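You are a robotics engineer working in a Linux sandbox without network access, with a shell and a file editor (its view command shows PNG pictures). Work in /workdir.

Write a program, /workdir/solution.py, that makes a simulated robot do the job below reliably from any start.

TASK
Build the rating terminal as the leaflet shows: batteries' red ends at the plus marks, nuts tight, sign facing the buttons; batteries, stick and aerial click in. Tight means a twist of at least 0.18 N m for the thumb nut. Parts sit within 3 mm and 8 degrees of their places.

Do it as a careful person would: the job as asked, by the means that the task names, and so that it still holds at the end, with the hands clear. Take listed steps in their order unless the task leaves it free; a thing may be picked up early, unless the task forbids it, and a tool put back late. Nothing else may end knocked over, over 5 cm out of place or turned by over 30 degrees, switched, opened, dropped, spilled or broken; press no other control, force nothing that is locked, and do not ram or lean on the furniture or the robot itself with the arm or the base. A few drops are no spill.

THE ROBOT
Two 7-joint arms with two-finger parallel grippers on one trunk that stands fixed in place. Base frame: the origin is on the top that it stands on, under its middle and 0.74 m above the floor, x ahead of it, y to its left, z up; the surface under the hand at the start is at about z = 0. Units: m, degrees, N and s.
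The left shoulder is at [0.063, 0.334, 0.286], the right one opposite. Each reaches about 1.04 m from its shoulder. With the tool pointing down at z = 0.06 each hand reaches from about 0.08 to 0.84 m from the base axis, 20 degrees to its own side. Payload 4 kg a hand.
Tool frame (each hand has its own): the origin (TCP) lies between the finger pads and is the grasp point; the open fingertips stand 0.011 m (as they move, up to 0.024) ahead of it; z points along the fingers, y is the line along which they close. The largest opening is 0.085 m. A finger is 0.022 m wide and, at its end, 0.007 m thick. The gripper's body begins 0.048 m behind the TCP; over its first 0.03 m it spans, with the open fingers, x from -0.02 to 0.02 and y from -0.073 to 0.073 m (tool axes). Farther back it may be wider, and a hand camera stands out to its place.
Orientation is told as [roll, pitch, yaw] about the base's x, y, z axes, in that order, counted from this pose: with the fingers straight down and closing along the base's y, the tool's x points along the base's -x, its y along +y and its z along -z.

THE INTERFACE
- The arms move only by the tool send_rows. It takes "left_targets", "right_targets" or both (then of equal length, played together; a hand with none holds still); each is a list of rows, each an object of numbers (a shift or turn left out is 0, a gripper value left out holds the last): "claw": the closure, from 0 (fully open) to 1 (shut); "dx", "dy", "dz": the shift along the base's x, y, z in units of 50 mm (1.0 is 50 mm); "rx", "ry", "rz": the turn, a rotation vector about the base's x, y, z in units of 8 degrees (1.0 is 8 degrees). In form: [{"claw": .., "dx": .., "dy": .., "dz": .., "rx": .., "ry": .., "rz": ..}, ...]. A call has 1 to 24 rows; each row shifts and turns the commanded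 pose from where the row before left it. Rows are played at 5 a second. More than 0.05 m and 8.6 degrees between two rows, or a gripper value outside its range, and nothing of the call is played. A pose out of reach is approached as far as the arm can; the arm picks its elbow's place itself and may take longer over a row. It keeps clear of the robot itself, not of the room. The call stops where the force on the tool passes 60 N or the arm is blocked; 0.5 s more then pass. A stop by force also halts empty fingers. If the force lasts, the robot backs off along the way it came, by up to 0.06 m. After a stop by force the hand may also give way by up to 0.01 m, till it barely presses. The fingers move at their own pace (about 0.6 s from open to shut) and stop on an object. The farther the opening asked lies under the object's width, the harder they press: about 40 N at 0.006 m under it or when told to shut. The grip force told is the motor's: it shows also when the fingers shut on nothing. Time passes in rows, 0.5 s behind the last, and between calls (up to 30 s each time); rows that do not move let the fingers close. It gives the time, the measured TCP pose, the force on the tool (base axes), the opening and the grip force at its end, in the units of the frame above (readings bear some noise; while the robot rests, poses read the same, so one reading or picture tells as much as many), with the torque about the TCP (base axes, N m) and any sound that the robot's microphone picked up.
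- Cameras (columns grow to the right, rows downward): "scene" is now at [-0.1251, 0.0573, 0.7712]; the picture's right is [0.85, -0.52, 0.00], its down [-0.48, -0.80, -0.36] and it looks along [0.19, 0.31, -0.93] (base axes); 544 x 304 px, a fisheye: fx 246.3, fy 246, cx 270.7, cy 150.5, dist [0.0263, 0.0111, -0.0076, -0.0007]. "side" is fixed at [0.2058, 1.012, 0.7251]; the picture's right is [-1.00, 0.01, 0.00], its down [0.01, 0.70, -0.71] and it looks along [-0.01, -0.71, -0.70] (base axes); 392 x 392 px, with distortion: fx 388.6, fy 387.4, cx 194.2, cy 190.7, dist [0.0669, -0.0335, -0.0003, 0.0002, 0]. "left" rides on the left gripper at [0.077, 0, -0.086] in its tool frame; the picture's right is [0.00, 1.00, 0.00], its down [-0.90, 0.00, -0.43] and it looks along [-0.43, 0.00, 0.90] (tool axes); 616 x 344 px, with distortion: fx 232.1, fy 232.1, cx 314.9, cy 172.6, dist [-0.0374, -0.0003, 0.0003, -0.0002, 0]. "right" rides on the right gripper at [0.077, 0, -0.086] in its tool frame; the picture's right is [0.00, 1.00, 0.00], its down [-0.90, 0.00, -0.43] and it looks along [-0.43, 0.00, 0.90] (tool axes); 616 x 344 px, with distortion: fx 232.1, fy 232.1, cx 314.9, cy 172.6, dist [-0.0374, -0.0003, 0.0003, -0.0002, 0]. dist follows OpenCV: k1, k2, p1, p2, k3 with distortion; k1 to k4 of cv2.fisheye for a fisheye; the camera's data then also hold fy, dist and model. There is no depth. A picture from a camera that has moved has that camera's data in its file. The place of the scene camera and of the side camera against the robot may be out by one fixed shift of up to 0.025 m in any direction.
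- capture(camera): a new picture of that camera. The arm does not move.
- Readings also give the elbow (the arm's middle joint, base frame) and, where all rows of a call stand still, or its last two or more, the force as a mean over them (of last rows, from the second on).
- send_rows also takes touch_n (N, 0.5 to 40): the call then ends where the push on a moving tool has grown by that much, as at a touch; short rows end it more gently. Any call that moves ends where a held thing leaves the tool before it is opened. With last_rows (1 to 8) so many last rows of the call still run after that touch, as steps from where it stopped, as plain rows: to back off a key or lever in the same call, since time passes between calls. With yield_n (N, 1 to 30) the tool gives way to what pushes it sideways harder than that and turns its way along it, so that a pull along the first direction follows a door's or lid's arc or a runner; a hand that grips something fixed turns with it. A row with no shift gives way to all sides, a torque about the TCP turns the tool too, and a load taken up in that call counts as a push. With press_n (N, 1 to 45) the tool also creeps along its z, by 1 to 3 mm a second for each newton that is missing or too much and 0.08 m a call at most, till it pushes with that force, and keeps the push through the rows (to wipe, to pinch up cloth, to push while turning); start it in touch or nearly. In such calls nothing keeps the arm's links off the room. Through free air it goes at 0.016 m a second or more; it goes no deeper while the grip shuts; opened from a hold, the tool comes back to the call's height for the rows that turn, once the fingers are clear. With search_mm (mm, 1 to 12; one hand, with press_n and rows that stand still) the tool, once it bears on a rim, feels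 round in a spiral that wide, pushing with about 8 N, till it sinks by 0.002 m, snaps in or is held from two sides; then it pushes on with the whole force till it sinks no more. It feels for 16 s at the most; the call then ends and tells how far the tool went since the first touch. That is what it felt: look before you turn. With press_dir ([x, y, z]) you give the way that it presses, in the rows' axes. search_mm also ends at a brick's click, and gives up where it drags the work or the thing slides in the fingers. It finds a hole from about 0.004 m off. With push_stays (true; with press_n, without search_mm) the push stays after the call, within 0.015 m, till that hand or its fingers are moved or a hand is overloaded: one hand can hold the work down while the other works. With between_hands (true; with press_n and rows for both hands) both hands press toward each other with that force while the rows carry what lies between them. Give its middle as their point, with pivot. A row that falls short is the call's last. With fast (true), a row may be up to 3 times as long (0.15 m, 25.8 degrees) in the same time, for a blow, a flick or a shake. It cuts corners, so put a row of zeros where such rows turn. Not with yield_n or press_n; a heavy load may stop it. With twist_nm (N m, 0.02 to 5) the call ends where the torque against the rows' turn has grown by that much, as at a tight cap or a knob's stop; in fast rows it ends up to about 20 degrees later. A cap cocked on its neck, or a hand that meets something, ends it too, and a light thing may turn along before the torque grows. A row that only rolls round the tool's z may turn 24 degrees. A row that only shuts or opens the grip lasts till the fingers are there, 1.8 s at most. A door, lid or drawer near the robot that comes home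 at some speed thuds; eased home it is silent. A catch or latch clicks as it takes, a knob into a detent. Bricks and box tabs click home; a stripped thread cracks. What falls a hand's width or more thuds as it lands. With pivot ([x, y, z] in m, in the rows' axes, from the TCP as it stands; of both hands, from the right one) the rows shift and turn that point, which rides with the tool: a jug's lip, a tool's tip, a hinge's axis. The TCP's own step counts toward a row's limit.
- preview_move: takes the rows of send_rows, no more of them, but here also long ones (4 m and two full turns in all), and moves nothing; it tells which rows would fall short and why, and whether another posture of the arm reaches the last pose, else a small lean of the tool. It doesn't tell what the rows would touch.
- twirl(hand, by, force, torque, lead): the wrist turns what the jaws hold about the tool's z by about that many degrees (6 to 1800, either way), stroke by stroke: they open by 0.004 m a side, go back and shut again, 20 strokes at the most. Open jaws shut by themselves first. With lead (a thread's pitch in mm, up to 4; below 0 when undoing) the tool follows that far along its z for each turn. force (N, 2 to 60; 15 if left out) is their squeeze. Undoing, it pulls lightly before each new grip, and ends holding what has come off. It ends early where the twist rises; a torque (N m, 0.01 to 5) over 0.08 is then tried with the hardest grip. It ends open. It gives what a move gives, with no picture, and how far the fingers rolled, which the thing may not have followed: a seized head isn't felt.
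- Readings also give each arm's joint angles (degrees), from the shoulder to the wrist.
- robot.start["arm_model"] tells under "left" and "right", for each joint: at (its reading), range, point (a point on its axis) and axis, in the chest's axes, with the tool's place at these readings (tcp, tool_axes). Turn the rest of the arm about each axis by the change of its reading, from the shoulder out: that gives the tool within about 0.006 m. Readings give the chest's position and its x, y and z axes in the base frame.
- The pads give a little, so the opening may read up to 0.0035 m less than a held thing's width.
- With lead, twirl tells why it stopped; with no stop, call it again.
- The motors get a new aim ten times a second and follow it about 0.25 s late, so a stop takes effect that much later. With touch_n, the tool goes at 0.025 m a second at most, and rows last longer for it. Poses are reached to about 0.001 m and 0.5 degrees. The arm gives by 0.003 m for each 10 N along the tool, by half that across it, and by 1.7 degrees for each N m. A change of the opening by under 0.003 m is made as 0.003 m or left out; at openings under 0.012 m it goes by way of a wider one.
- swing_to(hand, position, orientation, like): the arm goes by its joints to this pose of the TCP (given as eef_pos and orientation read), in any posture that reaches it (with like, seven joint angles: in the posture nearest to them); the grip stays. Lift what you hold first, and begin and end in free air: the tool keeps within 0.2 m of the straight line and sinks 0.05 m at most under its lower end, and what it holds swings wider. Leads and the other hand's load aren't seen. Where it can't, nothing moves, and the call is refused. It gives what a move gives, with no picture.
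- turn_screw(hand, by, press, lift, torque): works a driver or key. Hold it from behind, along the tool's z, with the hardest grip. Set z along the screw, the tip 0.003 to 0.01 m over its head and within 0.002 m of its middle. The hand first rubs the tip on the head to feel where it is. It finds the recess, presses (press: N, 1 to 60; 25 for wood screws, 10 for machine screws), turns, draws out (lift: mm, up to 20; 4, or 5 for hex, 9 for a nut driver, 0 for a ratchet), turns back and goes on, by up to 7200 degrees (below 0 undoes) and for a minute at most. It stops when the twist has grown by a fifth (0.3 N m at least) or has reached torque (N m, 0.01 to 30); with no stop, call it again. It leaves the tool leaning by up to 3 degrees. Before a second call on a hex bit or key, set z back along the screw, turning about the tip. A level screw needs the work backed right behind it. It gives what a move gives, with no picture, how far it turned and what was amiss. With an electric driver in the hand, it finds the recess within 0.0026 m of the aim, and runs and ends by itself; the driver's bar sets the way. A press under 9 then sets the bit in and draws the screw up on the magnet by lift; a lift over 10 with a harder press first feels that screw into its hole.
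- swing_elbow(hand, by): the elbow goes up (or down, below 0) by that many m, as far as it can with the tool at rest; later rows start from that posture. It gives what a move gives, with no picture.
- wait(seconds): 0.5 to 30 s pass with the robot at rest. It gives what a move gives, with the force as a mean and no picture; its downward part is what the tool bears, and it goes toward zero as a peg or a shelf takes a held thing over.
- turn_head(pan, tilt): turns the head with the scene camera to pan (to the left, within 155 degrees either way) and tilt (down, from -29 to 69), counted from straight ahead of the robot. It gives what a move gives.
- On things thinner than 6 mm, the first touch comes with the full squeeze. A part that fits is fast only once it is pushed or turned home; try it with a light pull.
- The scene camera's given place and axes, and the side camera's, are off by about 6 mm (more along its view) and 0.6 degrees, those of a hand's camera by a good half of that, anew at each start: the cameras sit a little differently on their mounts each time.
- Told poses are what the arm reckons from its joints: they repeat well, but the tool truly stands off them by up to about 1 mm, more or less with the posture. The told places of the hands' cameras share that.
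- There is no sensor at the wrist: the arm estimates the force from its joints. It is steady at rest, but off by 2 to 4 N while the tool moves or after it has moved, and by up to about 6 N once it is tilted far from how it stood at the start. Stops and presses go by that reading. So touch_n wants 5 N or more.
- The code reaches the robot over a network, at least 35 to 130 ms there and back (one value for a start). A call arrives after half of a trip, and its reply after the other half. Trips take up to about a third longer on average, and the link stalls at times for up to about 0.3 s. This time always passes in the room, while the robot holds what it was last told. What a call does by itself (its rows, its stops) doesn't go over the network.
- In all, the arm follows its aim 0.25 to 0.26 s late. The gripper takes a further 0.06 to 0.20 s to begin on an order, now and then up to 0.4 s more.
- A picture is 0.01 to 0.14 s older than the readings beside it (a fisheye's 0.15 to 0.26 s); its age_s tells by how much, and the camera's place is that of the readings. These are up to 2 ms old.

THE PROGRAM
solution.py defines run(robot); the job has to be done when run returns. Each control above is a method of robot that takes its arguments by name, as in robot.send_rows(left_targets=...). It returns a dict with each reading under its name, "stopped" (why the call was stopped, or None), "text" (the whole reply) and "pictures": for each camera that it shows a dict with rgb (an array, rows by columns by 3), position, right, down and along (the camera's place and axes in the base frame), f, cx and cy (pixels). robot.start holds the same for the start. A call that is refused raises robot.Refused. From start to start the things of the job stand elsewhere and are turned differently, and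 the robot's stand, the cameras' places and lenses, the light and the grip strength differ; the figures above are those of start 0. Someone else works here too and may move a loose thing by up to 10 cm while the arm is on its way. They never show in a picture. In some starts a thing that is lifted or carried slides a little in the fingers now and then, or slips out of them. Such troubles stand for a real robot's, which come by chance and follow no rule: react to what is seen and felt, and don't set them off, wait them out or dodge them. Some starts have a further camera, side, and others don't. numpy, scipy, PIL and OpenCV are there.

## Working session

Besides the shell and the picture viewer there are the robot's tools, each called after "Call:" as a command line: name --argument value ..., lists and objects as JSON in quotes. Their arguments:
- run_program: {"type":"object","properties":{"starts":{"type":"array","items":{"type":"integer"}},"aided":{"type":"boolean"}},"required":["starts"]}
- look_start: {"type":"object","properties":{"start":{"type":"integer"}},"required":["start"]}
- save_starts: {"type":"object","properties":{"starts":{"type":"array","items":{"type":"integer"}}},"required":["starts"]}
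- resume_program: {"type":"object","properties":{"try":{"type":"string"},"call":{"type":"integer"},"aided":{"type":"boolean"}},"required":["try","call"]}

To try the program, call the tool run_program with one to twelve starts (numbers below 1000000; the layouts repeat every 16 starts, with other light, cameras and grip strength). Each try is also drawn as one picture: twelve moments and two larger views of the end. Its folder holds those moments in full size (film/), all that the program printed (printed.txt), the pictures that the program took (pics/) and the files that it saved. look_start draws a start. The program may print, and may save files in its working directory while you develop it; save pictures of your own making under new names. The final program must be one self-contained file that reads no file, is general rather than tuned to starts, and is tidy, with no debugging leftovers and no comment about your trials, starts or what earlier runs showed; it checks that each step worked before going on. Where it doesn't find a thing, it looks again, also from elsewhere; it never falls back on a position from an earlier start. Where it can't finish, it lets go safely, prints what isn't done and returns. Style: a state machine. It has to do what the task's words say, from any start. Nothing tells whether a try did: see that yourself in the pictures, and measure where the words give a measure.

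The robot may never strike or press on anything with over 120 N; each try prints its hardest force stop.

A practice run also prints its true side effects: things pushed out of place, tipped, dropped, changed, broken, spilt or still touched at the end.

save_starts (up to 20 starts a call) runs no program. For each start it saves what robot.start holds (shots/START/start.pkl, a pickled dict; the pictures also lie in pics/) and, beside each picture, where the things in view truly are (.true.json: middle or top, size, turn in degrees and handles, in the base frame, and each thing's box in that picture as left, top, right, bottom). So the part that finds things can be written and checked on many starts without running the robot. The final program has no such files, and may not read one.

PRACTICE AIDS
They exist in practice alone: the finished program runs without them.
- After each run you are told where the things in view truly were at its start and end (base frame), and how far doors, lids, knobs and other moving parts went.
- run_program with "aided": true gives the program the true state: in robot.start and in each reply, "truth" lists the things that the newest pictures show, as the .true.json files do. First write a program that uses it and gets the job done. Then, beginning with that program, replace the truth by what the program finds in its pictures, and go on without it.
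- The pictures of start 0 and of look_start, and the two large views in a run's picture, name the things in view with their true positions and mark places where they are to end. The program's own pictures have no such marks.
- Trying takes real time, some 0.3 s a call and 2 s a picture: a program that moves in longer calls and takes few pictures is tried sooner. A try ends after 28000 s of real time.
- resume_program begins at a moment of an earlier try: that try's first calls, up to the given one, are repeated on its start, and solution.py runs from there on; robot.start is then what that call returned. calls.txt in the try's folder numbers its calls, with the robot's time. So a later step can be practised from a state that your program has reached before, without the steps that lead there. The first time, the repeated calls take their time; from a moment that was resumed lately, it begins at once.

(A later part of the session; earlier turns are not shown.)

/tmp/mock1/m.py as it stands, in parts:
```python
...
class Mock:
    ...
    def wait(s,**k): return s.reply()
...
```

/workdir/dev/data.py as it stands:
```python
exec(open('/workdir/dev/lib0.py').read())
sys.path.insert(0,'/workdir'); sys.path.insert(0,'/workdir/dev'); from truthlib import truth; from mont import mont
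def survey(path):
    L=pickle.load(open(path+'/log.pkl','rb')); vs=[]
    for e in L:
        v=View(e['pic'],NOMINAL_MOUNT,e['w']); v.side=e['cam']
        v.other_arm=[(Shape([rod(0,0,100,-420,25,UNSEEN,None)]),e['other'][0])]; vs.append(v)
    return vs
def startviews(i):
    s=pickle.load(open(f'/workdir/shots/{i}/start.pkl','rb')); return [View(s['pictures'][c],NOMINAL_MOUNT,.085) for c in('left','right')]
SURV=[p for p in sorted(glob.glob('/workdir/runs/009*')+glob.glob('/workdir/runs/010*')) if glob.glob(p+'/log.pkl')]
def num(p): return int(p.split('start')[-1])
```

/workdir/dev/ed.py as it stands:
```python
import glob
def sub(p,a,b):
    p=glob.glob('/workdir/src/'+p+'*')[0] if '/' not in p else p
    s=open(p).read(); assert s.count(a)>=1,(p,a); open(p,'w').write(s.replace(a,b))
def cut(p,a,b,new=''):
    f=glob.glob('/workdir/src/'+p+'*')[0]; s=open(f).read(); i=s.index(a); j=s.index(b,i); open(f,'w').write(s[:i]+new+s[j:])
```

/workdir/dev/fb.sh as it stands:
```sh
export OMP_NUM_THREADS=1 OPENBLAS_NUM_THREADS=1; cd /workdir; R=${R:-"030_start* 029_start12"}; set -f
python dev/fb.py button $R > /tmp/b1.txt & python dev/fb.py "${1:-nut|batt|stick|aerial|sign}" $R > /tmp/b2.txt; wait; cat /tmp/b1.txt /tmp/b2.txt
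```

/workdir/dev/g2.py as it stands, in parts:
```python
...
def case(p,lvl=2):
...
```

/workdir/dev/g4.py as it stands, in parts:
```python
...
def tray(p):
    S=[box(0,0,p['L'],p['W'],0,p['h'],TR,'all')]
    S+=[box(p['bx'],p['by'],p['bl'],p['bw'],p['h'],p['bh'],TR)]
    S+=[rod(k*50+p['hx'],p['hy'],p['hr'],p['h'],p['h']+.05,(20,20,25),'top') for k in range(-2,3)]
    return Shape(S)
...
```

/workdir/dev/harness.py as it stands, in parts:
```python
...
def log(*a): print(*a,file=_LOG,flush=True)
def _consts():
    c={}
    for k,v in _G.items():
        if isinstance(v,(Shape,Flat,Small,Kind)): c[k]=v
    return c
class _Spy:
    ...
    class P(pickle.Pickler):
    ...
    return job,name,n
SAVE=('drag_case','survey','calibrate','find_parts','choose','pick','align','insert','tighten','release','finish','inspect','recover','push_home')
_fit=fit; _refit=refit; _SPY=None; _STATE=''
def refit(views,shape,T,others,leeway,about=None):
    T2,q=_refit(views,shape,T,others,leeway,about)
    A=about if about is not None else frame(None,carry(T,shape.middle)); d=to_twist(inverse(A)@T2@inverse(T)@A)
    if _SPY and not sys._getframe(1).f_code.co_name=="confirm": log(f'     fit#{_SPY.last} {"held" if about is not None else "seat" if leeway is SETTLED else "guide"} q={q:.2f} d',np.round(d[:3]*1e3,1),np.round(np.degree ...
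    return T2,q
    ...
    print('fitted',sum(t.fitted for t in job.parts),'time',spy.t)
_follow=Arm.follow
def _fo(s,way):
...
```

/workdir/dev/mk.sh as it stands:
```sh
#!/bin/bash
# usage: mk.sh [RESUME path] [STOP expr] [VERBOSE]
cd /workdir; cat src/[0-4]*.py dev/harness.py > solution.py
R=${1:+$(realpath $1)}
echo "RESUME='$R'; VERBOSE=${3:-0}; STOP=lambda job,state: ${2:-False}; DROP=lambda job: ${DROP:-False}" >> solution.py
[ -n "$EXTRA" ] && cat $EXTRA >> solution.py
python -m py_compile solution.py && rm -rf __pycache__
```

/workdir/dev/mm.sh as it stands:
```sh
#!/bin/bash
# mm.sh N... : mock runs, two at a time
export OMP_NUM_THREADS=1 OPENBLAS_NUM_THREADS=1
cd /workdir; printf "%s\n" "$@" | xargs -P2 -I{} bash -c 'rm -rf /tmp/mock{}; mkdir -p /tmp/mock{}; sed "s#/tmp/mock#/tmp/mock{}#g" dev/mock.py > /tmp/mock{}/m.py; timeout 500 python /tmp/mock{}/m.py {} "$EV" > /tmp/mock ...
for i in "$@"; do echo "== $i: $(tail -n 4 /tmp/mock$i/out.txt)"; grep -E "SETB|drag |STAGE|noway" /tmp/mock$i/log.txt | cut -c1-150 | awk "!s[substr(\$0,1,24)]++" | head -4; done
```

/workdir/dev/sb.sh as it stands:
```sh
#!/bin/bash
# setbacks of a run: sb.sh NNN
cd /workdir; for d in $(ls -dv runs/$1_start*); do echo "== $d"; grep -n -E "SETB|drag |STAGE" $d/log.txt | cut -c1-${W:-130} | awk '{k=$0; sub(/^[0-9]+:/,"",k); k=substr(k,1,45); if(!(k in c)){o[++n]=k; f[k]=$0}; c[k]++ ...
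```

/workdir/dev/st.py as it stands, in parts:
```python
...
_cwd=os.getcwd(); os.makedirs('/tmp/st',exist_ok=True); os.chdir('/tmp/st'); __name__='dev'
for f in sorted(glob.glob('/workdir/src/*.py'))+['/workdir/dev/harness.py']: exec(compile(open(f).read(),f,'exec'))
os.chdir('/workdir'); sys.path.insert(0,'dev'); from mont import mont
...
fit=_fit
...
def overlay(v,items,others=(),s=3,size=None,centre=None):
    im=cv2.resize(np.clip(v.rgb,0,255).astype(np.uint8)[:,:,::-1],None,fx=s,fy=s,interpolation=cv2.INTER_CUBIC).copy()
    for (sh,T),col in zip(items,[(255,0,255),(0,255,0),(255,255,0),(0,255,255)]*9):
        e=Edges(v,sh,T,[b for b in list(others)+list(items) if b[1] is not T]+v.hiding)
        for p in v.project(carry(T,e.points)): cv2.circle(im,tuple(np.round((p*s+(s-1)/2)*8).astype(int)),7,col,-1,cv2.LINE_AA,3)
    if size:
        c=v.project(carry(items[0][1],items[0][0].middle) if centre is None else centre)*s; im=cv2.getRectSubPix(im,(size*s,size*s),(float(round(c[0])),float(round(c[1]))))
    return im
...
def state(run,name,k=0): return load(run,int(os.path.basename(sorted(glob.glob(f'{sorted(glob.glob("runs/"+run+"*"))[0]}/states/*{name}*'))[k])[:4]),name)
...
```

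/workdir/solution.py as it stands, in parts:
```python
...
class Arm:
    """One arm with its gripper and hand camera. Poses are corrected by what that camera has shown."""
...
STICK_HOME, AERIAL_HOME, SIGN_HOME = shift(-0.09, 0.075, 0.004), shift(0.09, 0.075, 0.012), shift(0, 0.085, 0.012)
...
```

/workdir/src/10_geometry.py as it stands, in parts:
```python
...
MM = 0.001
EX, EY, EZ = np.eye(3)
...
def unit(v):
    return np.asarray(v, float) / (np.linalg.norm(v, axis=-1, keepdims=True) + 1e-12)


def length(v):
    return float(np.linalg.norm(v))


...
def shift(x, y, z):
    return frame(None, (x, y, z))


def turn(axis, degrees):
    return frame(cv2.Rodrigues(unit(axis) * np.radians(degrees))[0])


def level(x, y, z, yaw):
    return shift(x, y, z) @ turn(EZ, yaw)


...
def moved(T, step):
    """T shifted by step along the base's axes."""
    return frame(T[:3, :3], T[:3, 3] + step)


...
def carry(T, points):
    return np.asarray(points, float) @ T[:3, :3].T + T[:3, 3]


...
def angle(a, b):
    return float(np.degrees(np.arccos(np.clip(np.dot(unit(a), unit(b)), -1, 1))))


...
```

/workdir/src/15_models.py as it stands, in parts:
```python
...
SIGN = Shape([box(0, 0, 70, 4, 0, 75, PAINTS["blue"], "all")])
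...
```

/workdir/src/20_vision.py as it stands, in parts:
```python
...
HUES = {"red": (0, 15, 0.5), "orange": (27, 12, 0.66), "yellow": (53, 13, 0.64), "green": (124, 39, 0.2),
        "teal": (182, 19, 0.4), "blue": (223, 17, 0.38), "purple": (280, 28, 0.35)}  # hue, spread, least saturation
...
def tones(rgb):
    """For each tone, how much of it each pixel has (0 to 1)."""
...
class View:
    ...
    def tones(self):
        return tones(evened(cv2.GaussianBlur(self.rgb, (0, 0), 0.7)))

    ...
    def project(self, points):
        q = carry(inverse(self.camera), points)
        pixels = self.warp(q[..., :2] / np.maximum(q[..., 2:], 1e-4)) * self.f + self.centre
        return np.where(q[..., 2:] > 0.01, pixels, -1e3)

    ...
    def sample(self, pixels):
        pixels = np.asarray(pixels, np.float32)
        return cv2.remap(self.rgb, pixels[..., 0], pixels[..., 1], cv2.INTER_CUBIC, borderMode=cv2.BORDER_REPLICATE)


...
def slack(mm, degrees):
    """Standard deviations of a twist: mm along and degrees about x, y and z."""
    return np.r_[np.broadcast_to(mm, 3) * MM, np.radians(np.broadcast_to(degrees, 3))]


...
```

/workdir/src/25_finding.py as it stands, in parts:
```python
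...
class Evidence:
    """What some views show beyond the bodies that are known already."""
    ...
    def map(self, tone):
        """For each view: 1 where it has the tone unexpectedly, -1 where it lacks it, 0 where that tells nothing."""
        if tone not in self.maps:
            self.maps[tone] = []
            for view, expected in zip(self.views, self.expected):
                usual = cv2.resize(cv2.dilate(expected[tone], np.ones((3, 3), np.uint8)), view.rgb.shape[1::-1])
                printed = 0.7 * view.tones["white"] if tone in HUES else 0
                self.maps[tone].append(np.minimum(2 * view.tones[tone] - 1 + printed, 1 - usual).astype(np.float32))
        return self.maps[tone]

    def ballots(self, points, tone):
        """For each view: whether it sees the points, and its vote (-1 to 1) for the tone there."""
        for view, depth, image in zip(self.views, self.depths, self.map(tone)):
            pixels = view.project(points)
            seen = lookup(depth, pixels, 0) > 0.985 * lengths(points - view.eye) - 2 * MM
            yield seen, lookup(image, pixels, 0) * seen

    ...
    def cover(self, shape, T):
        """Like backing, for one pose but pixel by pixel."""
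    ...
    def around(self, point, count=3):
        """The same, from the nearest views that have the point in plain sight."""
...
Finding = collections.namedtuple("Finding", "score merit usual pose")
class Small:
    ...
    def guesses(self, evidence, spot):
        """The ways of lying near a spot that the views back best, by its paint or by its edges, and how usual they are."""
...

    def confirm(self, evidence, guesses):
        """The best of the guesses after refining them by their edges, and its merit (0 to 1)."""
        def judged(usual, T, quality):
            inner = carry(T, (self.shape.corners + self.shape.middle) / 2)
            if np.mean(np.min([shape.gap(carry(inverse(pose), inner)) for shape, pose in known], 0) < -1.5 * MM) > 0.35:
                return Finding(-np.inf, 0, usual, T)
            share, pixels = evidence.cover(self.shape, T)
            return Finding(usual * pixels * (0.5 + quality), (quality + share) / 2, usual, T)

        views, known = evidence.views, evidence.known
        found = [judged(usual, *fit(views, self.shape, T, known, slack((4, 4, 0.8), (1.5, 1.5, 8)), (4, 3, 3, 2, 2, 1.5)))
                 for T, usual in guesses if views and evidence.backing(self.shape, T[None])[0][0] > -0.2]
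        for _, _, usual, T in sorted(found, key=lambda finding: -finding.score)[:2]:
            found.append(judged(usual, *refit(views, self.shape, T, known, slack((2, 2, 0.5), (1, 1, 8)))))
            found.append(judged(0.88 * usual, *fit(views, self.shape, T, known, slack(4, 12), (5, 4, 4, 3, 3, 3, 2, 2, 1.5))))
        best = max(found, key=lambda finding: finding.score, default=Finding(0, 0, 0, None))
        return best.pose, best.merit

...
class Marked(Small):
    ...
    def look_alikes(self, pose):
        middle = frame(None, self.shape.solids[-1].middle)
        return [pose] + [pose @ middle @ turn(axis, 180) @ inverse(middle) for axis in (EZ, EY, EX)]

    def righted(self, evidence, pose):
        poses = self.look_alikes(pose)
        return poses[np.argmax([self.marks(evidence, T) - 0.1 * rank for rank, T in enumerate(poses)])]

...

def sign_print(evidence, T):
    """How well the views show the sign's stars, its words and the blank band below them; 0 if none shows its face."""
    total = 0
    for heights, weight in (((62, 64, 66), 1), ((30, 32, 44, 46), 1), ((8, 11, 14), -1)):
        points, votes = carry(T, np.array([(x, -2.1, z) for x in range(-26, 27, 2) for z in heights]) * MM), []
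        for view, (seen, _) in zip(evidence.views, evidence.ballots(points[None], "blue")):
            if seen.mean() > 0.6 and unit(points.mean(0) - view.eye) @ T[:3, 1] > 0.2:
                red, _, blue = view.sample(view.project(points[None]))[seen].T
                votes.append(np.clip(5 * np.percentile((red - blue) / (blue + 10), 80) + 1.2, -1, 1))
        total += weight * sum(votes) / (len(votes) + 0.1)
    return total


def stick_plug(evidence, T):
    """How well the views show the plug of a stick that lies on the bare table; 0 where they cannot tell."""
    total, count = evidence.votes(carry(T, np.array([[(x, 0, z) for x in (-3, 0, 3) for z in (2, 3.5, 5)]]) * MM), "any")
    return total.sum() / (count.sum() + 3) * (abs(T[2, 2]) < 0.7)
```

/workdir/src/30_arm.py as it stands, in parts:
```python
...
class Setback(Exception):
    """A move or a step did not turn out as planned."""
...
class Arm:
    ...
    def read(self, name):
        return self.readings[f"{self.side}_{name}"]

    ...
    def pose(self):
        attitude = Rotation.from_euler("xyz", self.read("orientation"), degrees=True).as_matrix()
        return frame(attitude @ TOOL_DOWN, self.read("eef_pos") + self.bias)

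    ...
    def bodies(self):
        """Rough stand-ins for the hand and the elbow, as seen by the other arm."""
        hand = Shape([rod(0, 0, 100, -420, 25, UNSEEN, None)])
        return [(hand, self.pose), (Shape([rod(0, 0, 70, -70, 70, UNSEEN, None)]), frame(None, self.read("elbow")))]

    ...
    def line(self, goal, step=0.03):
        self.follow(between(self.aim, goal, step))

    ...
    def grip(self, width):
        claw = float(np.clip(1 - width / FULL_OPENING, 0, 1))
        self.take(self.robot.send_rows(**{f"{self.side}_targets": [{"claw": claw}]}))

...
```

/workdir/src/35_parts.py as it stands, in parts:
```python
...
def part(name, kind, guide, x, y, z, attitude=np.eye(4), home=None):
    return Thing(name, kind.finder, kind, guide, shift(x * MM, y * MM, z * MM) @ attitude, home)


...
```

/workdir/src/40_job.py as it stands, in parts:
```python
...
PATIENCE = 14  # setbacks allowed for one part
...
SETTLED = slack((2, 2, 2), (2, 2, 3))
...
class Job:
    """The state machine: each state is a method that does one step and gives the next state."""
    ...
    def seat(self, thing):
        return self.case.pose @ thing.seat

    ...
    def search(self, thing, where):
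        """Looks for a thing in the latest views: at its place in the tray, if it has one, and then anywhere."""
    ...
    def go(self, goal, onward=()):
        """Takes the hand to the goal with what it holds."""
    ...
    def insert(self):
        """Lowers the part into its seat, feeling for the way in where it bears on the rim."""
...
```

View /tmp/a.png

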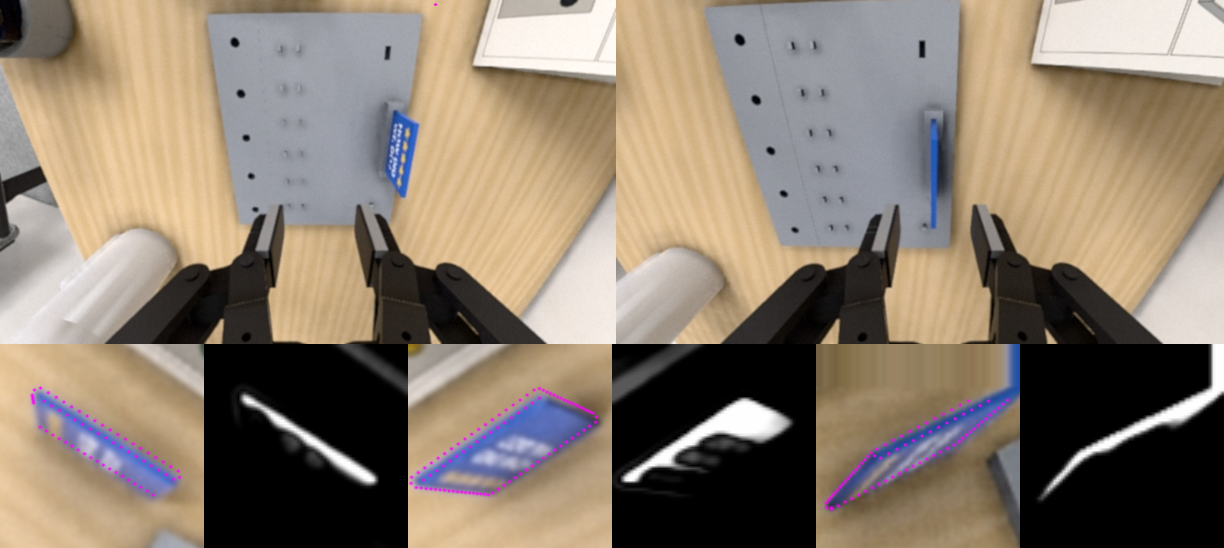

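```bash
cd /workdir; cat > /tmp/e.py <<'EOF'
import sys; sys.path.insert(0,'/workdir/dev')
from ed import *
sub('25','''                printed = 0.7 * view.tones["white"] if tone in HUES else 0
''','''                printed = 0.7 * view.tones["white"] if tone in HUES else 0
                if tone == "blue":  # the sign's print blurs to all sorts of colours
                    printed = np.maximum(printed, 1.1 * cv2.dilate(view.tones[tone], np.ones((17, 17), np.uint8)) * view.tones["any"])
''')
s=open('/workdir/dev/harness.py').read(); i=s.index('_follow=Arm.follow')
s=s[:i]+'''_JOB=[]; _bring=Job.bring; _release=Job.release; _tighten=Job.tighten; _p2c=Arm.press_to_click; _choose=Job.choose
def _left(job): return job.part is not None and getattr(job.part,'dropped',0)<DROP(job)
def bring(job):
    t=job.part; arm=job.arm
    if _left(job) and getattr(t,'armed',True):
        t.dropped=getattr(t,'dropped',0)+1; t.armed=False; t.t0=job.robot.n; job.misfits=0
        rng=np.random.default_rng(int(abs(job.case.pose[0,3])*1e7)+job.parts.index(t)*10+t.dropped)
        t.__dict__.setdefault('origin',t.centre); u=np.clip(rng.uniform(-.25,1.25),0,1); c=t.origin*(1-u)+carry(job.seat(t),t.shape.middle)*u
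        now=carry(arm.pose@job.held,t.shape.middle); goal=moved(arm.aim,(c-now)*(1,1,0)+rng.normal(size=3)*(.006,.006,0)+(0,0,rng.uniform(-.02,.0)))
        with contextlib.suppress(Setback): job.go(moved(goal,(0,0,max(0,.062-carry(goal@job.held,t.shape.corners)[:,2].min())*(u>.5))))
        log('  ** DROP',t.name,arm.pose[:3,3]*1e3)
        arm.grip(arm.width+.012); job.robot.wait(seconds=.5); arm.grip(0); raise Setback('forced drop')
    return _bring(job)
def _again(job):
    t=job.part; log(f'  ** CYCLE ok {t.name} tries {t.tries} calls {job.robot.n-getattr(t,"t0",0)}')
    if not _left(job): return None
    job.arm.line(moved(job.arm.aim,.05*EZ),.01); t.tries=0; t.armed=True; return job.bring
def release(job): return (getattr(job.part,'dropped',0) and _again(job)) or _release(job)
def tighten(job): return (getattr(job.part,'dropped',0) and _again(job)) or _tighten(job)
def _p(arm):
    if not (_JOB and _STATE=='insert' and _left(_JOB[0])): _p2c(arm)
def choose(job):
    t=next((t for t in job.parts if not t.fitted),None)
    if t is not None and getattr(t,'dropped',0) and t.tries>PATIENCE-2 and job.held is None:
        log('  ** CYCLE FAILED',t.name); t.fitted=t.inspected=True
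    return _choose(job)
Job.bring,Job.release,Job.tighten,Job.choose,Arm.press_to_click=bring,release,tighten,choose,_p
'''
open('/workdir/dev/harness.py','w').write(s.replace("SAVE=('drag_case',","SAVE=('drag_case','draw_out',"))
sub('/workdir/dev/sb.sh','SETB|drag |STAGE','SETB|drag |CYCLE FAIL')
EOF
python /tmp/e.py;  cat > /tmp/t.py <<'EOF'
exec(open('/workdir/dev/st.py').read())
for run in ('033_start24',):
  for k in range(-1,-14,-2):
    job=state(run,'recover',k); t=job.part; P=job.search(t,job.table); print(run,k,len(job.views),None if P is None else (carry(P,t.shape.middle)*1e3,P[:3,2],P[:3,1]),flush=True)
EOF
python /tmp/t.py; R="032_start* 033_start*" dev/fb.sh "stick|aerial|sign" | tail -20; dev/mm.sh 3 7
```

```text
033_start24 -1 8 (array([418.29,  58.67,  34.44]), array([-0.02,  1.  , -0.  ]), array([ 1.  ,  0.02, -0.  ]))
033_start24 -3 8 (array([417.78,  57.81,  34.78]), array([-0.02,  1.  , -0.  ]), array([ 1.  ,  0.02, -0.  ]))
033_start24 -5 8 (array([418.65,  58.45,  34.64]), array([ 0.02, -1.  ,  0.  ]), array([1.  , 0.02, 0.01]))
033_start24 -7 8 (array([418.12,  58.32,  34.51]), array([-0.03,  1.  ,  0.  ]), array([1.  , 0.03, 0.  ]))
033_start24 -9 8 (array([419.2 ,  58.92,  34.2 ]), array([-0.03,  1.  ,  0.01]), array([1.  , 0.03, 0.03]))
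033_start24 -11 8 (array([418.45,  58.52,  34.43]), array([-0.02,  1.  , -0.01]), array([1.  , 0.02, 0.01]))
033_start24 -13 2 (array([419.57,  56.38,  37.1 ]), array([-0.02,  0.02, -1.  ]), array([-1.  , -0.01,  0.02]))
032_start44 324 orange button [ 0.5 -0.6  0.1] 26 true 26 0.54
032_start44 356 yellow button [-0.4 -0.7  0.3] 1 true 0 0.54
button 60 mean [-0.01  0.   -0.16  0.81] sd [0.87 0.83 0.33 0.09] minq 0.54
stick 23 mean [-0.52  0.38 -0.61  0.78] sd [0.75 0.94 0.39 0.07] minq 0.58
aerial 8 mean [ 0.02  0.2  -0.7   0.85] sd [1.05 0.76 0.13 0.02] minq 0.82
sign 6 mean [-0.19  0.31 -0.16  0.83] sd [1.21 0.83 0.37 0.05] minq 0.76
== 3: The terminal is built.
fitted 15 time 327.5999999999908
  !! SETBACK forced drop
== 7: The terminal is built.
fitted 15 time 398.3999999999868
     move left STAGE [396. 748.   0.] cost 0.1 tilt 0,0 open 30,30 [  0.49  38.6  -80.39]
     drag left [ 54.99 -22.03] 26.0 room -0.048 0.022
     move right STAGE [384. 136.   7.] cost 1.6 tilt 15,15 open 38,38 [ 0.65 76.16  3.79]
  !! SETBACK forced drop
```

```bash
cd /workdir; cat > /tmp/e.py <<'EOF'
import sys; sys.path.insert(0,'/workdir/dev')
from ed import *
sub('25','return Finding(usual * pixels * (0.5 + quality), ','return Finding(usual * pixels * (0.5 + quality) * self.credit(evidence, T), ')
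sub('25','''    def confirm(self, evidence, guesses):
        """The best of the guesses''','''    def credit(self, evidence, pose):
        """What else speaks for a pose, as a factor."""
        return 1

    def confirm(self, evidence, guesses):
        """The best of the guesses''')
sub('25','''    def righted(self, evidence, pose):
        poses = self.look_alikes(pose)
''','''    def credit(self, evidence, pose):
        return 1 + 0.1 * max(self.marks(evidence, T) for T in self.look_alikes(pose))

    def righted(self, evidence, pose):
        poses = self.look_alikes(pose)
''')
EOF
python /tmp/e.py; sed -i 's/range(-1,-14,-2)/(-5,-13)/' /tmp/t.py; python /tmp/t.py; DROP="3*(job.part.name in ('sign','aerial','memory stick'))" dev/mk.sh; dev/mm.sh 3 4; grep -c "CYCLE ok" /tmp/mock3/log.txt
```

```text
033_start24 -5 8 (array([418.65,  58.45,  34.64]), array([ 0.02, -1.  ,  0.  ]), array([1.  , 0.02, 0.01]))
033_start24 -13 2 (array([419.57,  56.38,  37.1 ]), array([-0.02,  0.02, -1.  ]), array([-1.  , -0.01,  0.02]))
== 3:   File "/workdir/solution.py", line 2380, in _save
    P(open(f'states/{job.robot.n:04d}_{state.__name__}.pkl','wb')).dump((job,state.__name__,job.robot.n))
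    ~~~~~~~~~~~~~~~~~~~~~~~~~~~~~~~~~~~~~~~~~~~~~~~~~~~~~~~~~~~~~~~~~~~^^^^^^^^^^^^^^^^^^^^^^^^^^^^^^^^^^
_pickle.PicklingError: Can't pickle <function stick_plug at 0x7f39552925c0>: import of module '<run_path>' failed
== 4:   File "/workdir/solution.py", line 2380, in _save
    P(open(f'states/{job.robot.n:04d}_{state.__name__}.pkl','wb')).dump((job,state.__name__,job.robot.n))
    ~~~~~~~~~~~~~~~~~~~~~~~~~~~~~~~~~~~~~~~~~~~~~~~~~~~~~~~~~~~~~~~~~~~^^^^^^^^^^^^^^^^^^^^^^^^^^^^^^^^^^
_pickle.PicklingError: Can't pickle <function stick_plug at 0x7f06a0c925c0>: import of module '<run_path>' failed
0
```

```bash
cd /workdir; sed -i 's/if isinstance(v,(Shape,Flat,Small,Kind)): c\[k\]=v/if isinstance(v,(Shape,Flat,Small,Kind)) or k in ("stick_plug","sign_print"): c[k]=v/' dev/harness.py; DROP="3*(job.part.name in ('sign','aerial','memory stick'))" dev/mk.sh; cat > /tmp/t.py <<'EOF'
exec(open('/workdir/dev/st.py').read())
job=state('033_start24','recover',-13); t=job.part; P=job.search(t,job.table); ev=Evidence(job.views,job.bodies(t))
c=np.array([.419,.0585,.035]); Q=level(*c,-88)@turn(EY,90)@shift(0,0,-.0375); Q=t.finder.righted(ev,Q)
for T in (P,Q):
    T2,q=fit(ev.views,SIGN,T,ev.known,slack((4, 4, 0.8), (1.5, 1.5, 8)), (4, 3, 3, 2, 2, 1.5)); print(q,ev.cover(SIGN,T2),[round(sign_print(ev,X),2) for X in t.finder.look_alikes(T2)])
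print([ (round(angle(g[:3,2],EZ)),u) for g,u in t.finder.guesses(ev,c)])
cv2.imwrite('/tmp/a.png',np.hstack([overlay(v,[(SIGN,T)],[],s=3,size=100) for T in (P,Q) for v in ev.views]))
EOF
python /tmp/t.py; dev/mm.sh 3 4; grep -c "CYCLE ok" /tmp/mock3/log.txt
```

```text
0.9464640373195353 (np.float64(0.29750823974609375), np.float32(623.5773)) [np.float32(0.69), 0.0, np.float32(-1.11), 0.0]
0.8552628730074093 (np.float64(0.25363906224568683), np.float32(584.3844)) [np.float32(0.66), 0.0, np.float32(-0.99), 0.0]
[(90, np.float64(0.92)), (90, np.float64(0.92)), (0, np.float64(0.92)), (0, np.float64(0.92)), (20, np.float64(0.9)), (0, np.float64(0.92)), (90, np.float64(0.92)), (90, np.float64(0.92))]
== 3: The terminal is built.
fitted 15 time 496.39999999998196
  !! SETBACK forced drop
     move left STAGE [402.75 336.48  35.  ] cost 13.0 tilt 45,45 open 16,16 [   0.49   71.93 -160.72]
     move left STAGE [384.  425.5  35. ] cost 12.7 tilt 45,45 open 16,16 [   0.45   64.73 -159.66]
== 4: The terminal is built.
fitted 15 time 445.3999999999846
  !! SETBACK forced drop
     move left STAGE [350.93 255.24  35.8 ] cost 0.6 tilt 0,0 open 16,16 [  0.33  32.55 103.46]
11
```

View /tmp/a.png

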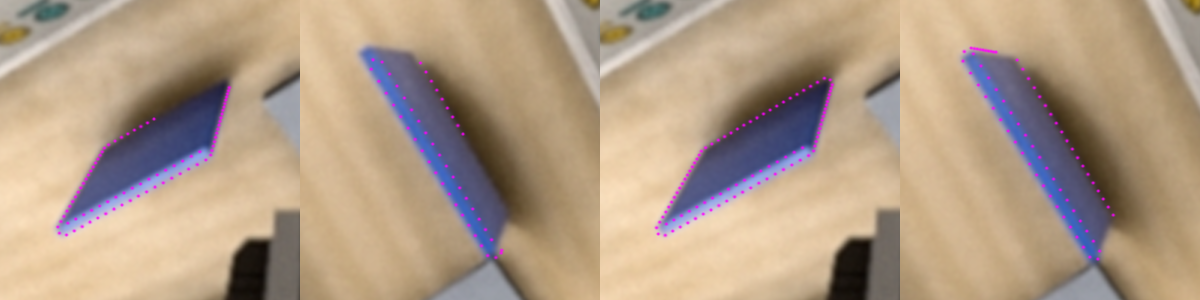

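```bash
cd /workdir; cat > /tmp/e.py <<'EOF'
import sys; sys.path.insert(0,'/workdir/dev')
from ed import *
cut('25','    total = 0\n    for heights, weight','def stick_plug','''    bands = ((62, 64, 66), (31, 44, 46), (10, 14, 18))
    points = carry(T, np.array([[(x, -2.1, z) for x in range(-26, 27, 2) for z in band] for band in bands]) * MM)
    total, count = np.zeros((2, len(bands)))
    for view, (seen, _) in zip(evidence.views, evidence.ballots(points, "blue")):
        shown = seen.mean(1) > 0.6
        if shown.any() and unit(points[1].mean(0) - view.eye) @ T[:3, 1] > 0.2:
            red, _, blue = np.moveaxis(view.sample(view.project(points)), -1, 0)
            paleness = (red - blue) / (blue + 10)
            plain = np.percentile(paleness[seen], 10)
            total[shown] += [np.clip(6 * (np.percentile(band[hits], 80) - plain) - 1.6, -1, 1) for band, hits in zip(paleness[shown], seen[shown])]
            count += shown
    return total / (count + 0.1) @ (1, 1, -1)


''')
EOF
python /tmp/e.py; cat > /tmp/t.py <<'EOF'
exec(open('/workdir/dev/st.py').read())
def show(tag,job,P):
    t=job.parts[-1]; ev=Evidence(job.views,job.bodies(t)).around(carry(P,SIGN.middle)); print(tag,len(ev.views),np.array([sign_print(ev,X) for X in t.finder.look_alikes(P)]))
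for d in sorted(glob.glob('runs/03[12]_start*')):
    run=d[5:]
    job=state(run,'choose',0); t=job.parts[-1]
    if t.pose is not None: show(run+' home far',job,job.tray.pose@SIGN_HOME)
    job=state(run,'pick',-1)
    if job.part.name=='sign': show(run+' pick',job,job.part.pose)
    try: job=state(run,'finish',-1)
    except Exception: continue
    if job.parts[-1].fitted: show(run+' seat',job,job.parts[-1].pose)
for k in (-13,-1,-3,-5,-7):
    job=state('033_start24','recover',k); show('edge',job,level(.419,.0585,.035,-88)@turn(EY,90)@shift(0,0,-.0375))
EOF
python /tmp/t.py | awk '{printf "%s | ",$0; if(NR%2==0)print ""}' | sed 's/  */ /g;s/_start//g'; grep -n -A14 "DROP sign" /tmp/mock3/log.txt | grep -E "DROP|move|pick|SETB" | cut -c1-140
```

```text
03110 home far 3 [0. 0. 0. 0.] | 03111 home far 3 [ 0.63 0. -0.76 0. ] | 
03111 pick 2 [1.16 0. 0.07 0. ] | 03111 seat 2 [0.87 0. 1.09 0. ] | 
03114 home far 3 [ 0.43 0. -1.15 0. ] | 03117 home far 3 [ 1.2 0. -1.56 0. ] | 
03118 home far 3 [0. 0. 0. 0.] | 03118 pick 2 [ 0. -2.41 0. 0.91] | 
03118 seat 2 [-0.33 0. 0.91 0. ] | 03129 home far 3 [ 1.16 0. -1.61 0. ] | 
03129 pick 2 [ 1.82 0. -0.49 0. ] | 03129 seat 2 [1.16 0. 1.82 0. ] | 
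03138 home far 3 [ 0.77 0. -0.13 0. ] | 03138 pick 2 [ 0. -1.86 0. 0. ] | 
03138 seat 1 [0.91 0. 0.91 0. ] | 0319 home far 3 [ 1.72 0. -1.74 0. ] | 
03210 home far 3 [ 0.37 -2.73 -1.47 0.91] | 03214 home far 3 [ 0.8 0. -2.32 0. ] | 
03214 pick 2 [ 0.72 0. -0.45 0. ] | 03217 home far 3 [ 1.19 0. -1.64 0. ] | 
03241 home far 3 [ 0. -1.85 0. 0.79] | 03242 home far 3 [0. 0. 0. 0.] | 
03242 pick 2 [ 0. -1.14 0. 0. ] | 03242 seat 2 [ 1.27 0. -0.44 0. ] | 
03244 home far 3 [ 0.82 0. -1.99 0. ] | 03244 pick 2 [ 2.26 0. -0.74 0. ] | 
03244 seat 2 [0. 0. 0. 0.] | 03245 home far 3 [0. 0. 0. 0.] | 
03245 pick 2 [ 2.51 0. -1.06 0. ] | 03245 seat 2 [2.73 0. 0.91 0. ] | 
0329 home far 3 [ 1.48 0. -1.73 0. ] | 0329 pick 2 [ 0. -2.73 0. 0. ] | 
0329 seat 2 [-1.46 0. 0.84 0. ] | edge 2 [ 0. -1.23 0. 0.01] | 
edge 3 [-1. 0. 2.67 0. ] | edge 3 [-1.4 0. 2.3 0. ] | 
edge 3 [0. 0. 0. 0.] | edge 3 [-0.91 0. 2.73 0. ] | 
395:  ** DROP sign [331.   220.32 124.81]
398-  !! SETBACK forced drop
412:  ** DROP sign [374.89  85.33 152.21]
415-  !! SETBACK forced drop
429:  ** DROP sign [317.43 289.27 150.52]
432-  !! SETBACK forced drop
```

```bash
cd /workdir; cat > /tmp/t.py <<'EOF'
exec(open('/workdir/dev/st.py').read())
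rows=[]
def show(tag,job,P):
    t=job.parts[-1]; ev=Evidence(job.views,job.bodies(t)).around(carry(P,SIGN.middle))
    for face,T in zip('FB',t.finder.look_alikes(P)):
        bands = ((62, 64, 66), (31, 44, 46), (17, 19, 21))
        points = carry(T, np.array([[(x, -2.1, z) for x in range(-26, 27, 2) for z in band] for band in bands]) * MM)
        for view, (seen, _) in zip(ev.views, ev.ballots(points, "blue")):
            f=unit(points[1].mean(0) - view.eye) @ T[:3, 1]
            if f>.2 and seen.mean()>.7:
                r,g,b=np.moveaxis(view.sample(view.project(points)), -1, 0); p=(r-b)/(b+10)
                rows.append((face,round(f,2),round(length(points[1].mean(0) - view.eye),2),*np.percentile(p,80,axis=1).round(2),*(np.percentile(r,85,axis=1)/np.percentile(r,15,axis=1)).round(1)))
for d in sorted(glob.glob('runs/03[012]_start*')):
    run=d[5:]
    try: job=state(run,'choose',0)
    except Exception: continue
    t=job.parts[-1]
    if t.pose is not None: show(run+' home far',job,t.pose)
    job=state(run,'pick',-1)
    if job.part.name=='sign' and job.part.tries==0: show(run+' pick',job,job.part.pose)
    try: job=state(run,'finish',-1)
    except Exception: continue
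    if job.parts[-1].fitted: show(run+' seat',job,job.parts[-1].pose)
for r in sorted(rows)[::1]: print(*r,end=' | ')
EOF
python /tmp/t.py | sed 's/0\././g' | fold -w 230
```

```text
B .27 .37 -.6 -.6 -.38 1.2 1.2 1.4 | B .31 .24 -.58 -.57 -.43 1.3 1.4 1.4 | B .31 .25 -.61 -.61 -.35 1.4 1.5 1.5 | B .31 .25 -.58 -.56 -.46 1.2 1.4 1.3 | B .32 .24 -.56 -.55 -.35 1.3 1.5 1.5 | B .33 .24 -.64 -.62 -.59 1.4 1.4 1.4 
| F .2 .36 -.06 -.21 -.35 1.4 1.5 1.7 | F .21 .36 -.04 -.21 -.48 1.9 2.0 1.5 | F .21 .36 -.01 -.2 -.48 1.7 1.9 1.4 | F .21 .39 -.21 -.21 -.08 1.1 1.2 1.3 | F .23 .39 .02 -.23 -.32 1.4 1.4 1.6 | F .28 .42 .05 -.22 -.35 1.7 1.5 1.2 
| F .31 .24 -.37 -.08 -.08 1.3 1.4 1.5 | F .31 .25 .66 -.17 -.4 2.0 1.8 1.6 | F .31 .25 .67 -.24 -.65 2.4 2.4 1.5 | F .31 .38 .35 -.17 -.39 1.8 1.8 1.6 | F .31 .38 .37 -.12 -.36 1.5 1.4 1.3 | F .32 .25 .56 -.22 -.56 2.5 2.1 1.4 | 
F .32 .25 .65 -.21 -.6 2.3 2.0 1.4 | F .32 .25 .76 -.12 -.27 2.2 2.3 2.0 | F .33 .37 .11 -.25 -.48 1.8 1.5 1.4 | F .33 .37 .32 -.16 -.31 2.0 1.5 1.6 | F .33 .38 .37 -.15 -.49 2.2 1.6 1.4 | F .34 .37 .09 -.29 -.49 1.7 1.6 1.3 | F .
34 .37 .14 -.29 -.53 1.6 1.5 1.3 | F .36 .38 .29 -.26 -.56 2.9 1.6 2.3 | F .37 .25 -.58 -.36 -.47 1.2 1.8 1.2 | F .51 .26 -.44 -.25 -.65 1.9 3.2 1.2 | F .52 .27 .27 -.09 -.71 3.8 2.3 1.3 | F .6 .28 1.16 -.15 -.75 2.9 2.5 1.4 | F .
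61 .28 .84 -.13 -.74 4.7 1.8 1.3 | F .7 .3 .09 -.19 -.73 4.2 3.2 1.3 | 
```

```bash
cd /workdir; cat > /tmp/e.py <<'EOF'
import sys; sys.path.insert(0,'/workdir/dev')
from ed import *
cut('25','def sign_print','def stick_plug','''def sign_print(evidence, T):
    """How well the views show the sign's yellow stars and its white words on the blue; 0 if none shows its face."""
    total = 0
    for heights, palest_blue, weight in ((range(58, 70, 2), -0.16, 1), (range(29, 48, 3), -0.36, 0.5)):
        points, votes = carry(T, np.array([[(x, -2.1, z) for x in range(-26, 27, 2)] for z in heights]) * MM), []
        for view, (seen, _) in zip(evidence.views, evidence.ballots(points, "blue")):
            if seen.mean() > 0.6 and unit(points.mean((0, 1)) - view.eye) @ T[:3, 1] > 0.25:
                red, _, blue = np.moveaxis(view.sample(view.project(points)), -1, 0)
                paleness = np.percentile(np.where(seen, (red - blue) / (blue + 10), -1), 80, axis=1).max()
                votes.append(np.clip(5 * (paleness - palest_blue), -1, 1))
        total += weight * sum(votes) / (len(votes) + 0.1)
    return total


''')
EOF
python /tmp/e.py; cat > /tmp/t.py <<'EOF'
exec(open('/workdir/dev/st.py').read())
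def show(tag,job,P):
    t=job.parts[-1]; ev=Evidence(job.views,job.bodies(t)).around(carry(P,SIGN.middle)); s=np.array([sign_print(ev,X) for X in t.finder.look_alikes(P)])
    if (s-.1*np.arange(4)).argmax() or 'seat' in tag: print(tag,len(ev.views),s)
for d in sorted(glob.glob('runs/03[012]_start*')):
    run=d[5:]
    try: job=state(run,'choose',0)
    except Exception: continue
    t=job.parts[-1]
    if t.pose is not None: show(run+' home far',job,t.pose)
    job=state(run,'pick',-1)
    if job.part.name=='sign' and job.part.tries==0: show(run+' pick',job,job.part.pose)
    try: job=state(run,'finish',-1)
    except Exception: continue
    if job.parts[-1].fitted: show(run+' seat',job,refit(job.views,SIGN,job.parts[-1].pose,job.bodies(job.parts[-1]),SETTLED)[0])
for k in (-13,-1,-3,-5,-7):
    job=state('033_start24','recover',k); show('edge',job,level(.419,.0585,.035,-88)@turn(EY,-90)@shift(0,0,-.0375))
EOF
python /tmp/t.py | awk '{printf "%s | ",$0; if(NR%3==0)print ""}' | sed 's/  */ /g;s/_start/_/g'
```

```text
030_3 seat 2 [1.36 0. 0.91 0. ] | 031_11 seat 2 [0.45 0. 0.45 0. ] | 031_18 seat 2 [0.91 0. 0. 0. ] | 
031_29 seat 2 [0.45 0. 0.45 0. ] | 031_38 seat 1 [1.36 0. 0.97 0. ] | 032_10 home far 3 [ 0. -1.36 0. 0.31] | 
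032_42 seat 2 [1.36 0. 0.45 0. ] | 032_44 seat 2 [0.91 0. 0. 0. ] | 032_45 seat 2 [1.36 0. 0.45 0. ] | 
032_9 seat 2 [1.36 0. 0.76 0. ] | edge 2 [ 0. 0.27 0. -0.63] | 
```

```bash
cd /workdir; cat > /tmp/e.py <<'EOF'
import sys; sys.path.insert(0,'/workdir/dev')
from ed import *
sub('25','if seen.mean() > 0.6 and unit(points.mean((0, 1))','if seen.mean() > 0.5 and seen.any(1).all() and unit(points.mean((0, 1))')
sub('25','''- 0.1 * rank for rank, T in enumerate(poses)])]''','''- 0.1 * rank - 0.2 * (T[2, 2] < min(pose[2, 2], -0.5))
                                for rank, T in enumerate(poses)])]''')
sub('25','(T[2, 2] < min(pose[2, 2], -0.5))','(T[2, 2] < pose[2, 2] - 1)')
EOF
python /tmp/e.py; python /tmp/t.py | awk '{printf "%s | ",$0; if(NR%3==0)print ""}' | sed 's/  */ /g;s/_start/_/g'; DROP="3*(job.part.name in ('sign','aerial','memory stick'))" dev/mk.sh
```

```text
030_3 seat 2 [1.36 0. 0.91 0. ] | 031_11 seat 2 [0.45 0. 0.45 0. ] | 031_18 seat 2 [0.91 0. 0. 0. ] | 
031_29 seat 2 [1.36 0. 0.45 0. ] | 031_38 seat 1 [1.36 0. 0.45 0. ] | 032_42 seat 2 [1.36 0. 0.45 0. ] | 
032_44 seat 2 [1.36 0. 0.45 0. ] | 032_45 seat 2 [1.36 0. 0.45 0. ] | 032_9 seat 2 [1.42 0. 0.48 0. ] | 
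edge 2 [ 0. 0.27 0. -0.63] | 
```

Call:
run_program --starts '[19,20,21,24]' --aided true

```text
start 19: the program ran to its end; ended at 2534 s after 1608 calls; force stops 0; side effects: none; picture: runs/034_start19/film.png
truly, at the start (base frame, m): terminal case middle [0.242, 0.405, 0.022], turned -100.0 degrees; switch board middle [0.396, 0.703, 0.02], turned -89.0 degrees; face plate middle [0.209, 0.749, 0.025], turned -172.0 degrees; one-star button middle [0.215, 0.025, 0.02], turned -90.0 degrees; two-star button middle [0.107, 0.253, 0.015], turned 16.0 degrees; three-star button middle [0.088, -0.053, 0.015], turned -139.0 degrees; four-star button middle [0.215, 0.125, 0.02], turned -90.0 degrees; five-star button middle [0.025, 0.151, 0.015], turned 33.0 degrees; counter sign middle [0.38, 0.075, 0.05], turned -90.0 degrees; battery middle [0.412, 0.267, 0.007], turned -108.0 degrees; battery middle [0.368, 0.337, 0.007], turned -83.0 degrees; battery middle [0.452, 0.032, 0.007], turned -25.0 degrees; thumb nut middle [0.323, 0.12, 0.019], turned -90.0 degrees; thumb nut middle [0.326, -0.021, 0.019], turned -106.0 degrees; memory stick middle [0.37, 0.165, 0.025], turned -90.0 degrees; aerial middle [0.37, -0.015, 0.052], turned -90.0 degrees
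truly, at the end (base frame, m): terminal case middle [0.279, 0.355, 0.022], turned -17.0 degrees; switch board middle [0.269, 0.323, 0.018], turned -17.0 degrees; face plate middle [0.279, 0.355, 0.04], turned -17.0 degrees; one-star button middle [0.188, 0.348, 0.032], turned 152.0 degrees; two-star button middle [0.229, 0.335, 0.032], turned -140.0 degrees; three-star button middle [0.269, 0.323, 0.032], turned 61.0 degrees; four-star button middle [0.309, 0.31, 0.032], turned 17.0 degrees; five-star button middle [0.349, 0.297, 0.032], turned 130.0 degrees; counter sign middle [0.323, 0.531, 0.002], turned 180.0 degrees; battery middle [0.226, 0.409, 0.019], turned -19.0 degrees; battery middle [0.29, 0.389, 0.019], turned -17.0 degrees; battery middle [0.354, 0.369, 0.019], turned -17.0 degrees; thumb nut middle [0.398, 0.356, 0.041], turned -21.0 degrees; thumb nut middle [0.182, 0.423, 0.041], turned -44.0 degrees; memory stick middle [0.228, 0.419, 0.06], turned 163.0 degrees; aerial middle [0.356, 0.379, 0.078], turned 120.0 degrees
The terminal is built.
fitted 15 time 2533.7

start 20: the program ran to its end; ended at 3198 s after 2135 calls; force stops 0; side effects: none; picture: runs/034_start20/film.png
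truly, at the start (base frame, m): terminal case middle [0.305, 0.256, 0.022], turned -91.0 degrees; switch board middle [0.361, 0.526, 0.02], turned -87.0 degrees; face plate middle [0.206, 0.604, 0.022], turned 115.0 degrees; one-star button middle [0.042, 0.072, 0.015], turned -179.0 degrees; two-star button middle [0.105, 0.058, 0.015], turned -18.0 degrees; three-star button middle [0.131, -0.147, 0.015], turned 149.0 degrees; four-star button middle [0.215, 0.025, 0.02], turned -90.0 degrees; five-star button middle [0.215, -0.025, 0.02], turned -90.0 degrees; counter sign middle [0.38, -0.025, 0.05], turned -90.0 degrees; battery middle [0.129, 0.229, 0.007], turned 129.0 degrees; battery middle [0.321, -0.211, 0.007], turned 94.0 degrees; battery middle [0.275, 0.052, 0.019], turned 173.0 degrees; thumb nut middle [0.334, 0.05, 0.019], turned 5.0 degrees; thumb nut middle [0.333, -0.108, 0.019], turned 16.0 degrees; memory stick middle [0.37, 0.065, 0.025], turned -90.0 degrees; aerial middle [0.37, -0.115, 0.052], turned -90.0 degrees
truly, at the end (base frame, m): terminal case middle [0.305, 0.256, 0.022], turned -91.0 degrees; switch board middle [0.271, 0.256, 0.018], turned -91.0 degrees; face plate middle [0.305, 0.256, 0.04], turned -91.0 degrees; one-star button middle [0.272, 0.341, 0.032], turned -77.0 degrees; two-star button middle [0.271, 0.299, 0.032], turned -20.0 degrees; three-star button middle [0.271, 0.257, 0.032], turned 178.0 degrees; four-star button middle [0.27, 0.214, 0.032], turned -76.0 degrees; five-star button middle [0.269, 0.173, 0.032], turned -90.0 degrees; counter sign middle [0.503, -0.165, 0.002], turned 150.0 degrees; battery middle [0.339, 0.188, 0.019], turned -90.0 degrees; battery middle [0.342, 0.322, 0.02], turned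 -90.0 degrees; battery middle [0.341, 0.255, 0.019], turned -90.0 degrees; thumb nut middle [0.339, 0.142, 0.041], turned -22.0 degrees; thumb nut middle [0.343, 0.368, 0.041], turned 46.0 degrees; memory stick middle [0.352, 0.322, 0.06], turned -91.0 degrees; aerial middle [0.31, 0.113, 0.006], turned -84.0 degrees
The terminal is built.
fitted 15 time 3198.4

start 21: the program ran to its end; ended at 2774 s after 1805 calls; force stops 0; side effects: none; picture: runs/034_start21/film.png
truly, at the start (base frame, m): terminal case middle [0.32, 0.218, 0.022], turned 73.0 degrees; switch board middle [0.348, 0.581, 0.02], turned -76.0 degrees; face plate middle [0.224, 0.551, 0.024], turned -76.0 degrees; one-star button middle [0.215, -0.125, 0.02], turned -90.0 degrees; two-star button middle [0.121, 0.106, 0.015], turned 30.0 degrees; three-star button middle [0.287, -0.288, 0.015], turned -73.0 degrees; four-star button middle [0.173, -0.033, 0.015], turned 96.0 degrees; five-star button middle [0.126, -0.088, 0.015], turned 70.0 degrees; counter sign middle [0.38, -0.075, 0.05], turned -90.0 degrees; battery middle [0.123, -0.212, 0.007], turned 158.0 degrees; battery middle [0.302, 0.021, 0.019], turned 41.0 degrees; battery middle [0.455, -0.143, 0.007], turned 129.0 degrees; thumb nut middle [0.346, -0.056, 0.019], turned 29.0 degrees; thumb nut middle [0.291, -0.222, 0.007], turned -170.0 degrees; memory stick middle [0.37, 0.015, 0.025], turned -90.0 degrees; aerial middle [0.37, -0.165, 0.052], turned -90.0 degrees
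truly, at the end (base frame, m): terminal case middle [0.312, 0.205, 0.022], turned 74.0 degrees; switch board middle [0.345, 0.196, 0.018], turned -106.0 degrees; face plate middle [0.312, 0.205, 0.04], turned 74.0 degrees; one-star button middle [0.321, 0.115, 0.032], turned -59.0 degrees; two-star button middle [0.334, 0.156, 0.032], turned -6.0 degrees; three-star button middle [0.345, 0.196, 0.032], turned -48.0 degrees; four-star button middle [0.357, 0.236, 0.032], turned 35.0 degrees; five-star button middle [0.368, 0.276, 0.032], turned -174.0 degrees; counter sign middle [0.516, -0.079, 0.002], turned 60.0 degrees; battery middle [0.296, 0.28, 0.019], turned 74.0 degrees; battery middle [0.259, 0.151, 0.019], turned 74.0 degrees; battery middle [0.278, 0.215, 0.019], turned 73.0 degrees; thumb nut middle [0.247, 0.107, 0.041], turned -32.0 degrees; thumb nut middle [0.309, 0.324, 0.041], turned 100.0 degrees; memory stick middle [0.25, 0.153, 0.061], turned 73.0 degrees; aerial middle [0.287, 0.282, 0.078], turned 17.0 degrees
The terminal is built.
fitted 15 time 2773.5

start 24: the program ran to its end; ended at 2454 s after 1555 calls; force stops 0; side effects: none; picture: runs/034_start24/film.png
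truly, at the start (base frame, m): terminal case middle [0.245, 0.167, 0.022], turned -94.0 degrees; switch board middle [0.347, 0.507, 0.02], turned -86.0 degrees; face plate middle [0.173, 0.565, 0.023], turned 121.0 degrees; one-star button middle [0.202, -0.243, 0.015], turned 13.0 degrees; two-star button middle [0.102, -0.009, 0.015], turned 130.0 degrees; three-star button middle [0.354, -0.305, 0.015], turned -130.0 degrees; four-star button middle [0.23, -0.077, 0.02], turned -86.0 degrees; five-star button middle [0.07, -0.111, 0.015], turned -94.0 degrees; counter sign middle [0.398, -0.116, 0.05], turned -86.0 degrees; battery middle [0.245, -0.017, 0.019], turned -172.0 degrees; battery middle [0.124, 0.037, 0.007], turned 24.0 degrees; battery middle [0.466, -0.184, 0.007], turned -101.0 degrees; thumb nut middle [0.338, -0.075, 0.019], turned -86.0 degrees; thumb nut middle [0.37, -0.156, 0.019], turned -164.0 degrees; memory stick middle [0.382, -0.027, 0.025], turned -86.0 degrees; aerial middle [0.394, -0.207, 0.052], turned -86.0 degrees
truly, at the end (base frame, m): terminal case middle [0.244, 0.172, 0.022], turned -93.0 degrees; switch board middle [0.211, 0.173, 0.018], turned -93.0 degrees; face plate middle [0.244, 0.171, 0.04], turned -93.0 degrees; one-star button middle [0.215, 0.257, 0.032], turned -23.0 degrees; two-star button middle [0.213, 0.215, 0.032], turned -172.0 degrees; three-star button middle [0.211, 0.173, 0.032], turned -172.0 degrees; four-star button middle [0.209, 0.131, 0.032], turned -75.0 degrees; five-star button middle [0.206, 0.089, 0.032], turned -67.0 degrees; counter sign middle [0.292, 0.172, 0.08], turned -93.0 degrees; battery middle [0.284, 0.237, 0.019], turned -93.0 degrees; battery middle [0.28, 0.17,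 0.019], turned -93.0 degrees; battery middle [0.277, 0.103, 0.019], turned -92.0 degrees; thumb nut middle [0.274, 0.057, 0.041], turned -116.0 degrees; thumb nut middle [0.286, 0.283, 0.041], turned 10.0 degrees; memory stick middle [0.293, 0.236, 0.06], turned -94.0 degrees; aerial middle [0.287, 0.102, 0.078], turned -126.0 degrees
Not done: sign (no grasp takes the sign further).
fitted 14 time 2453.5
```

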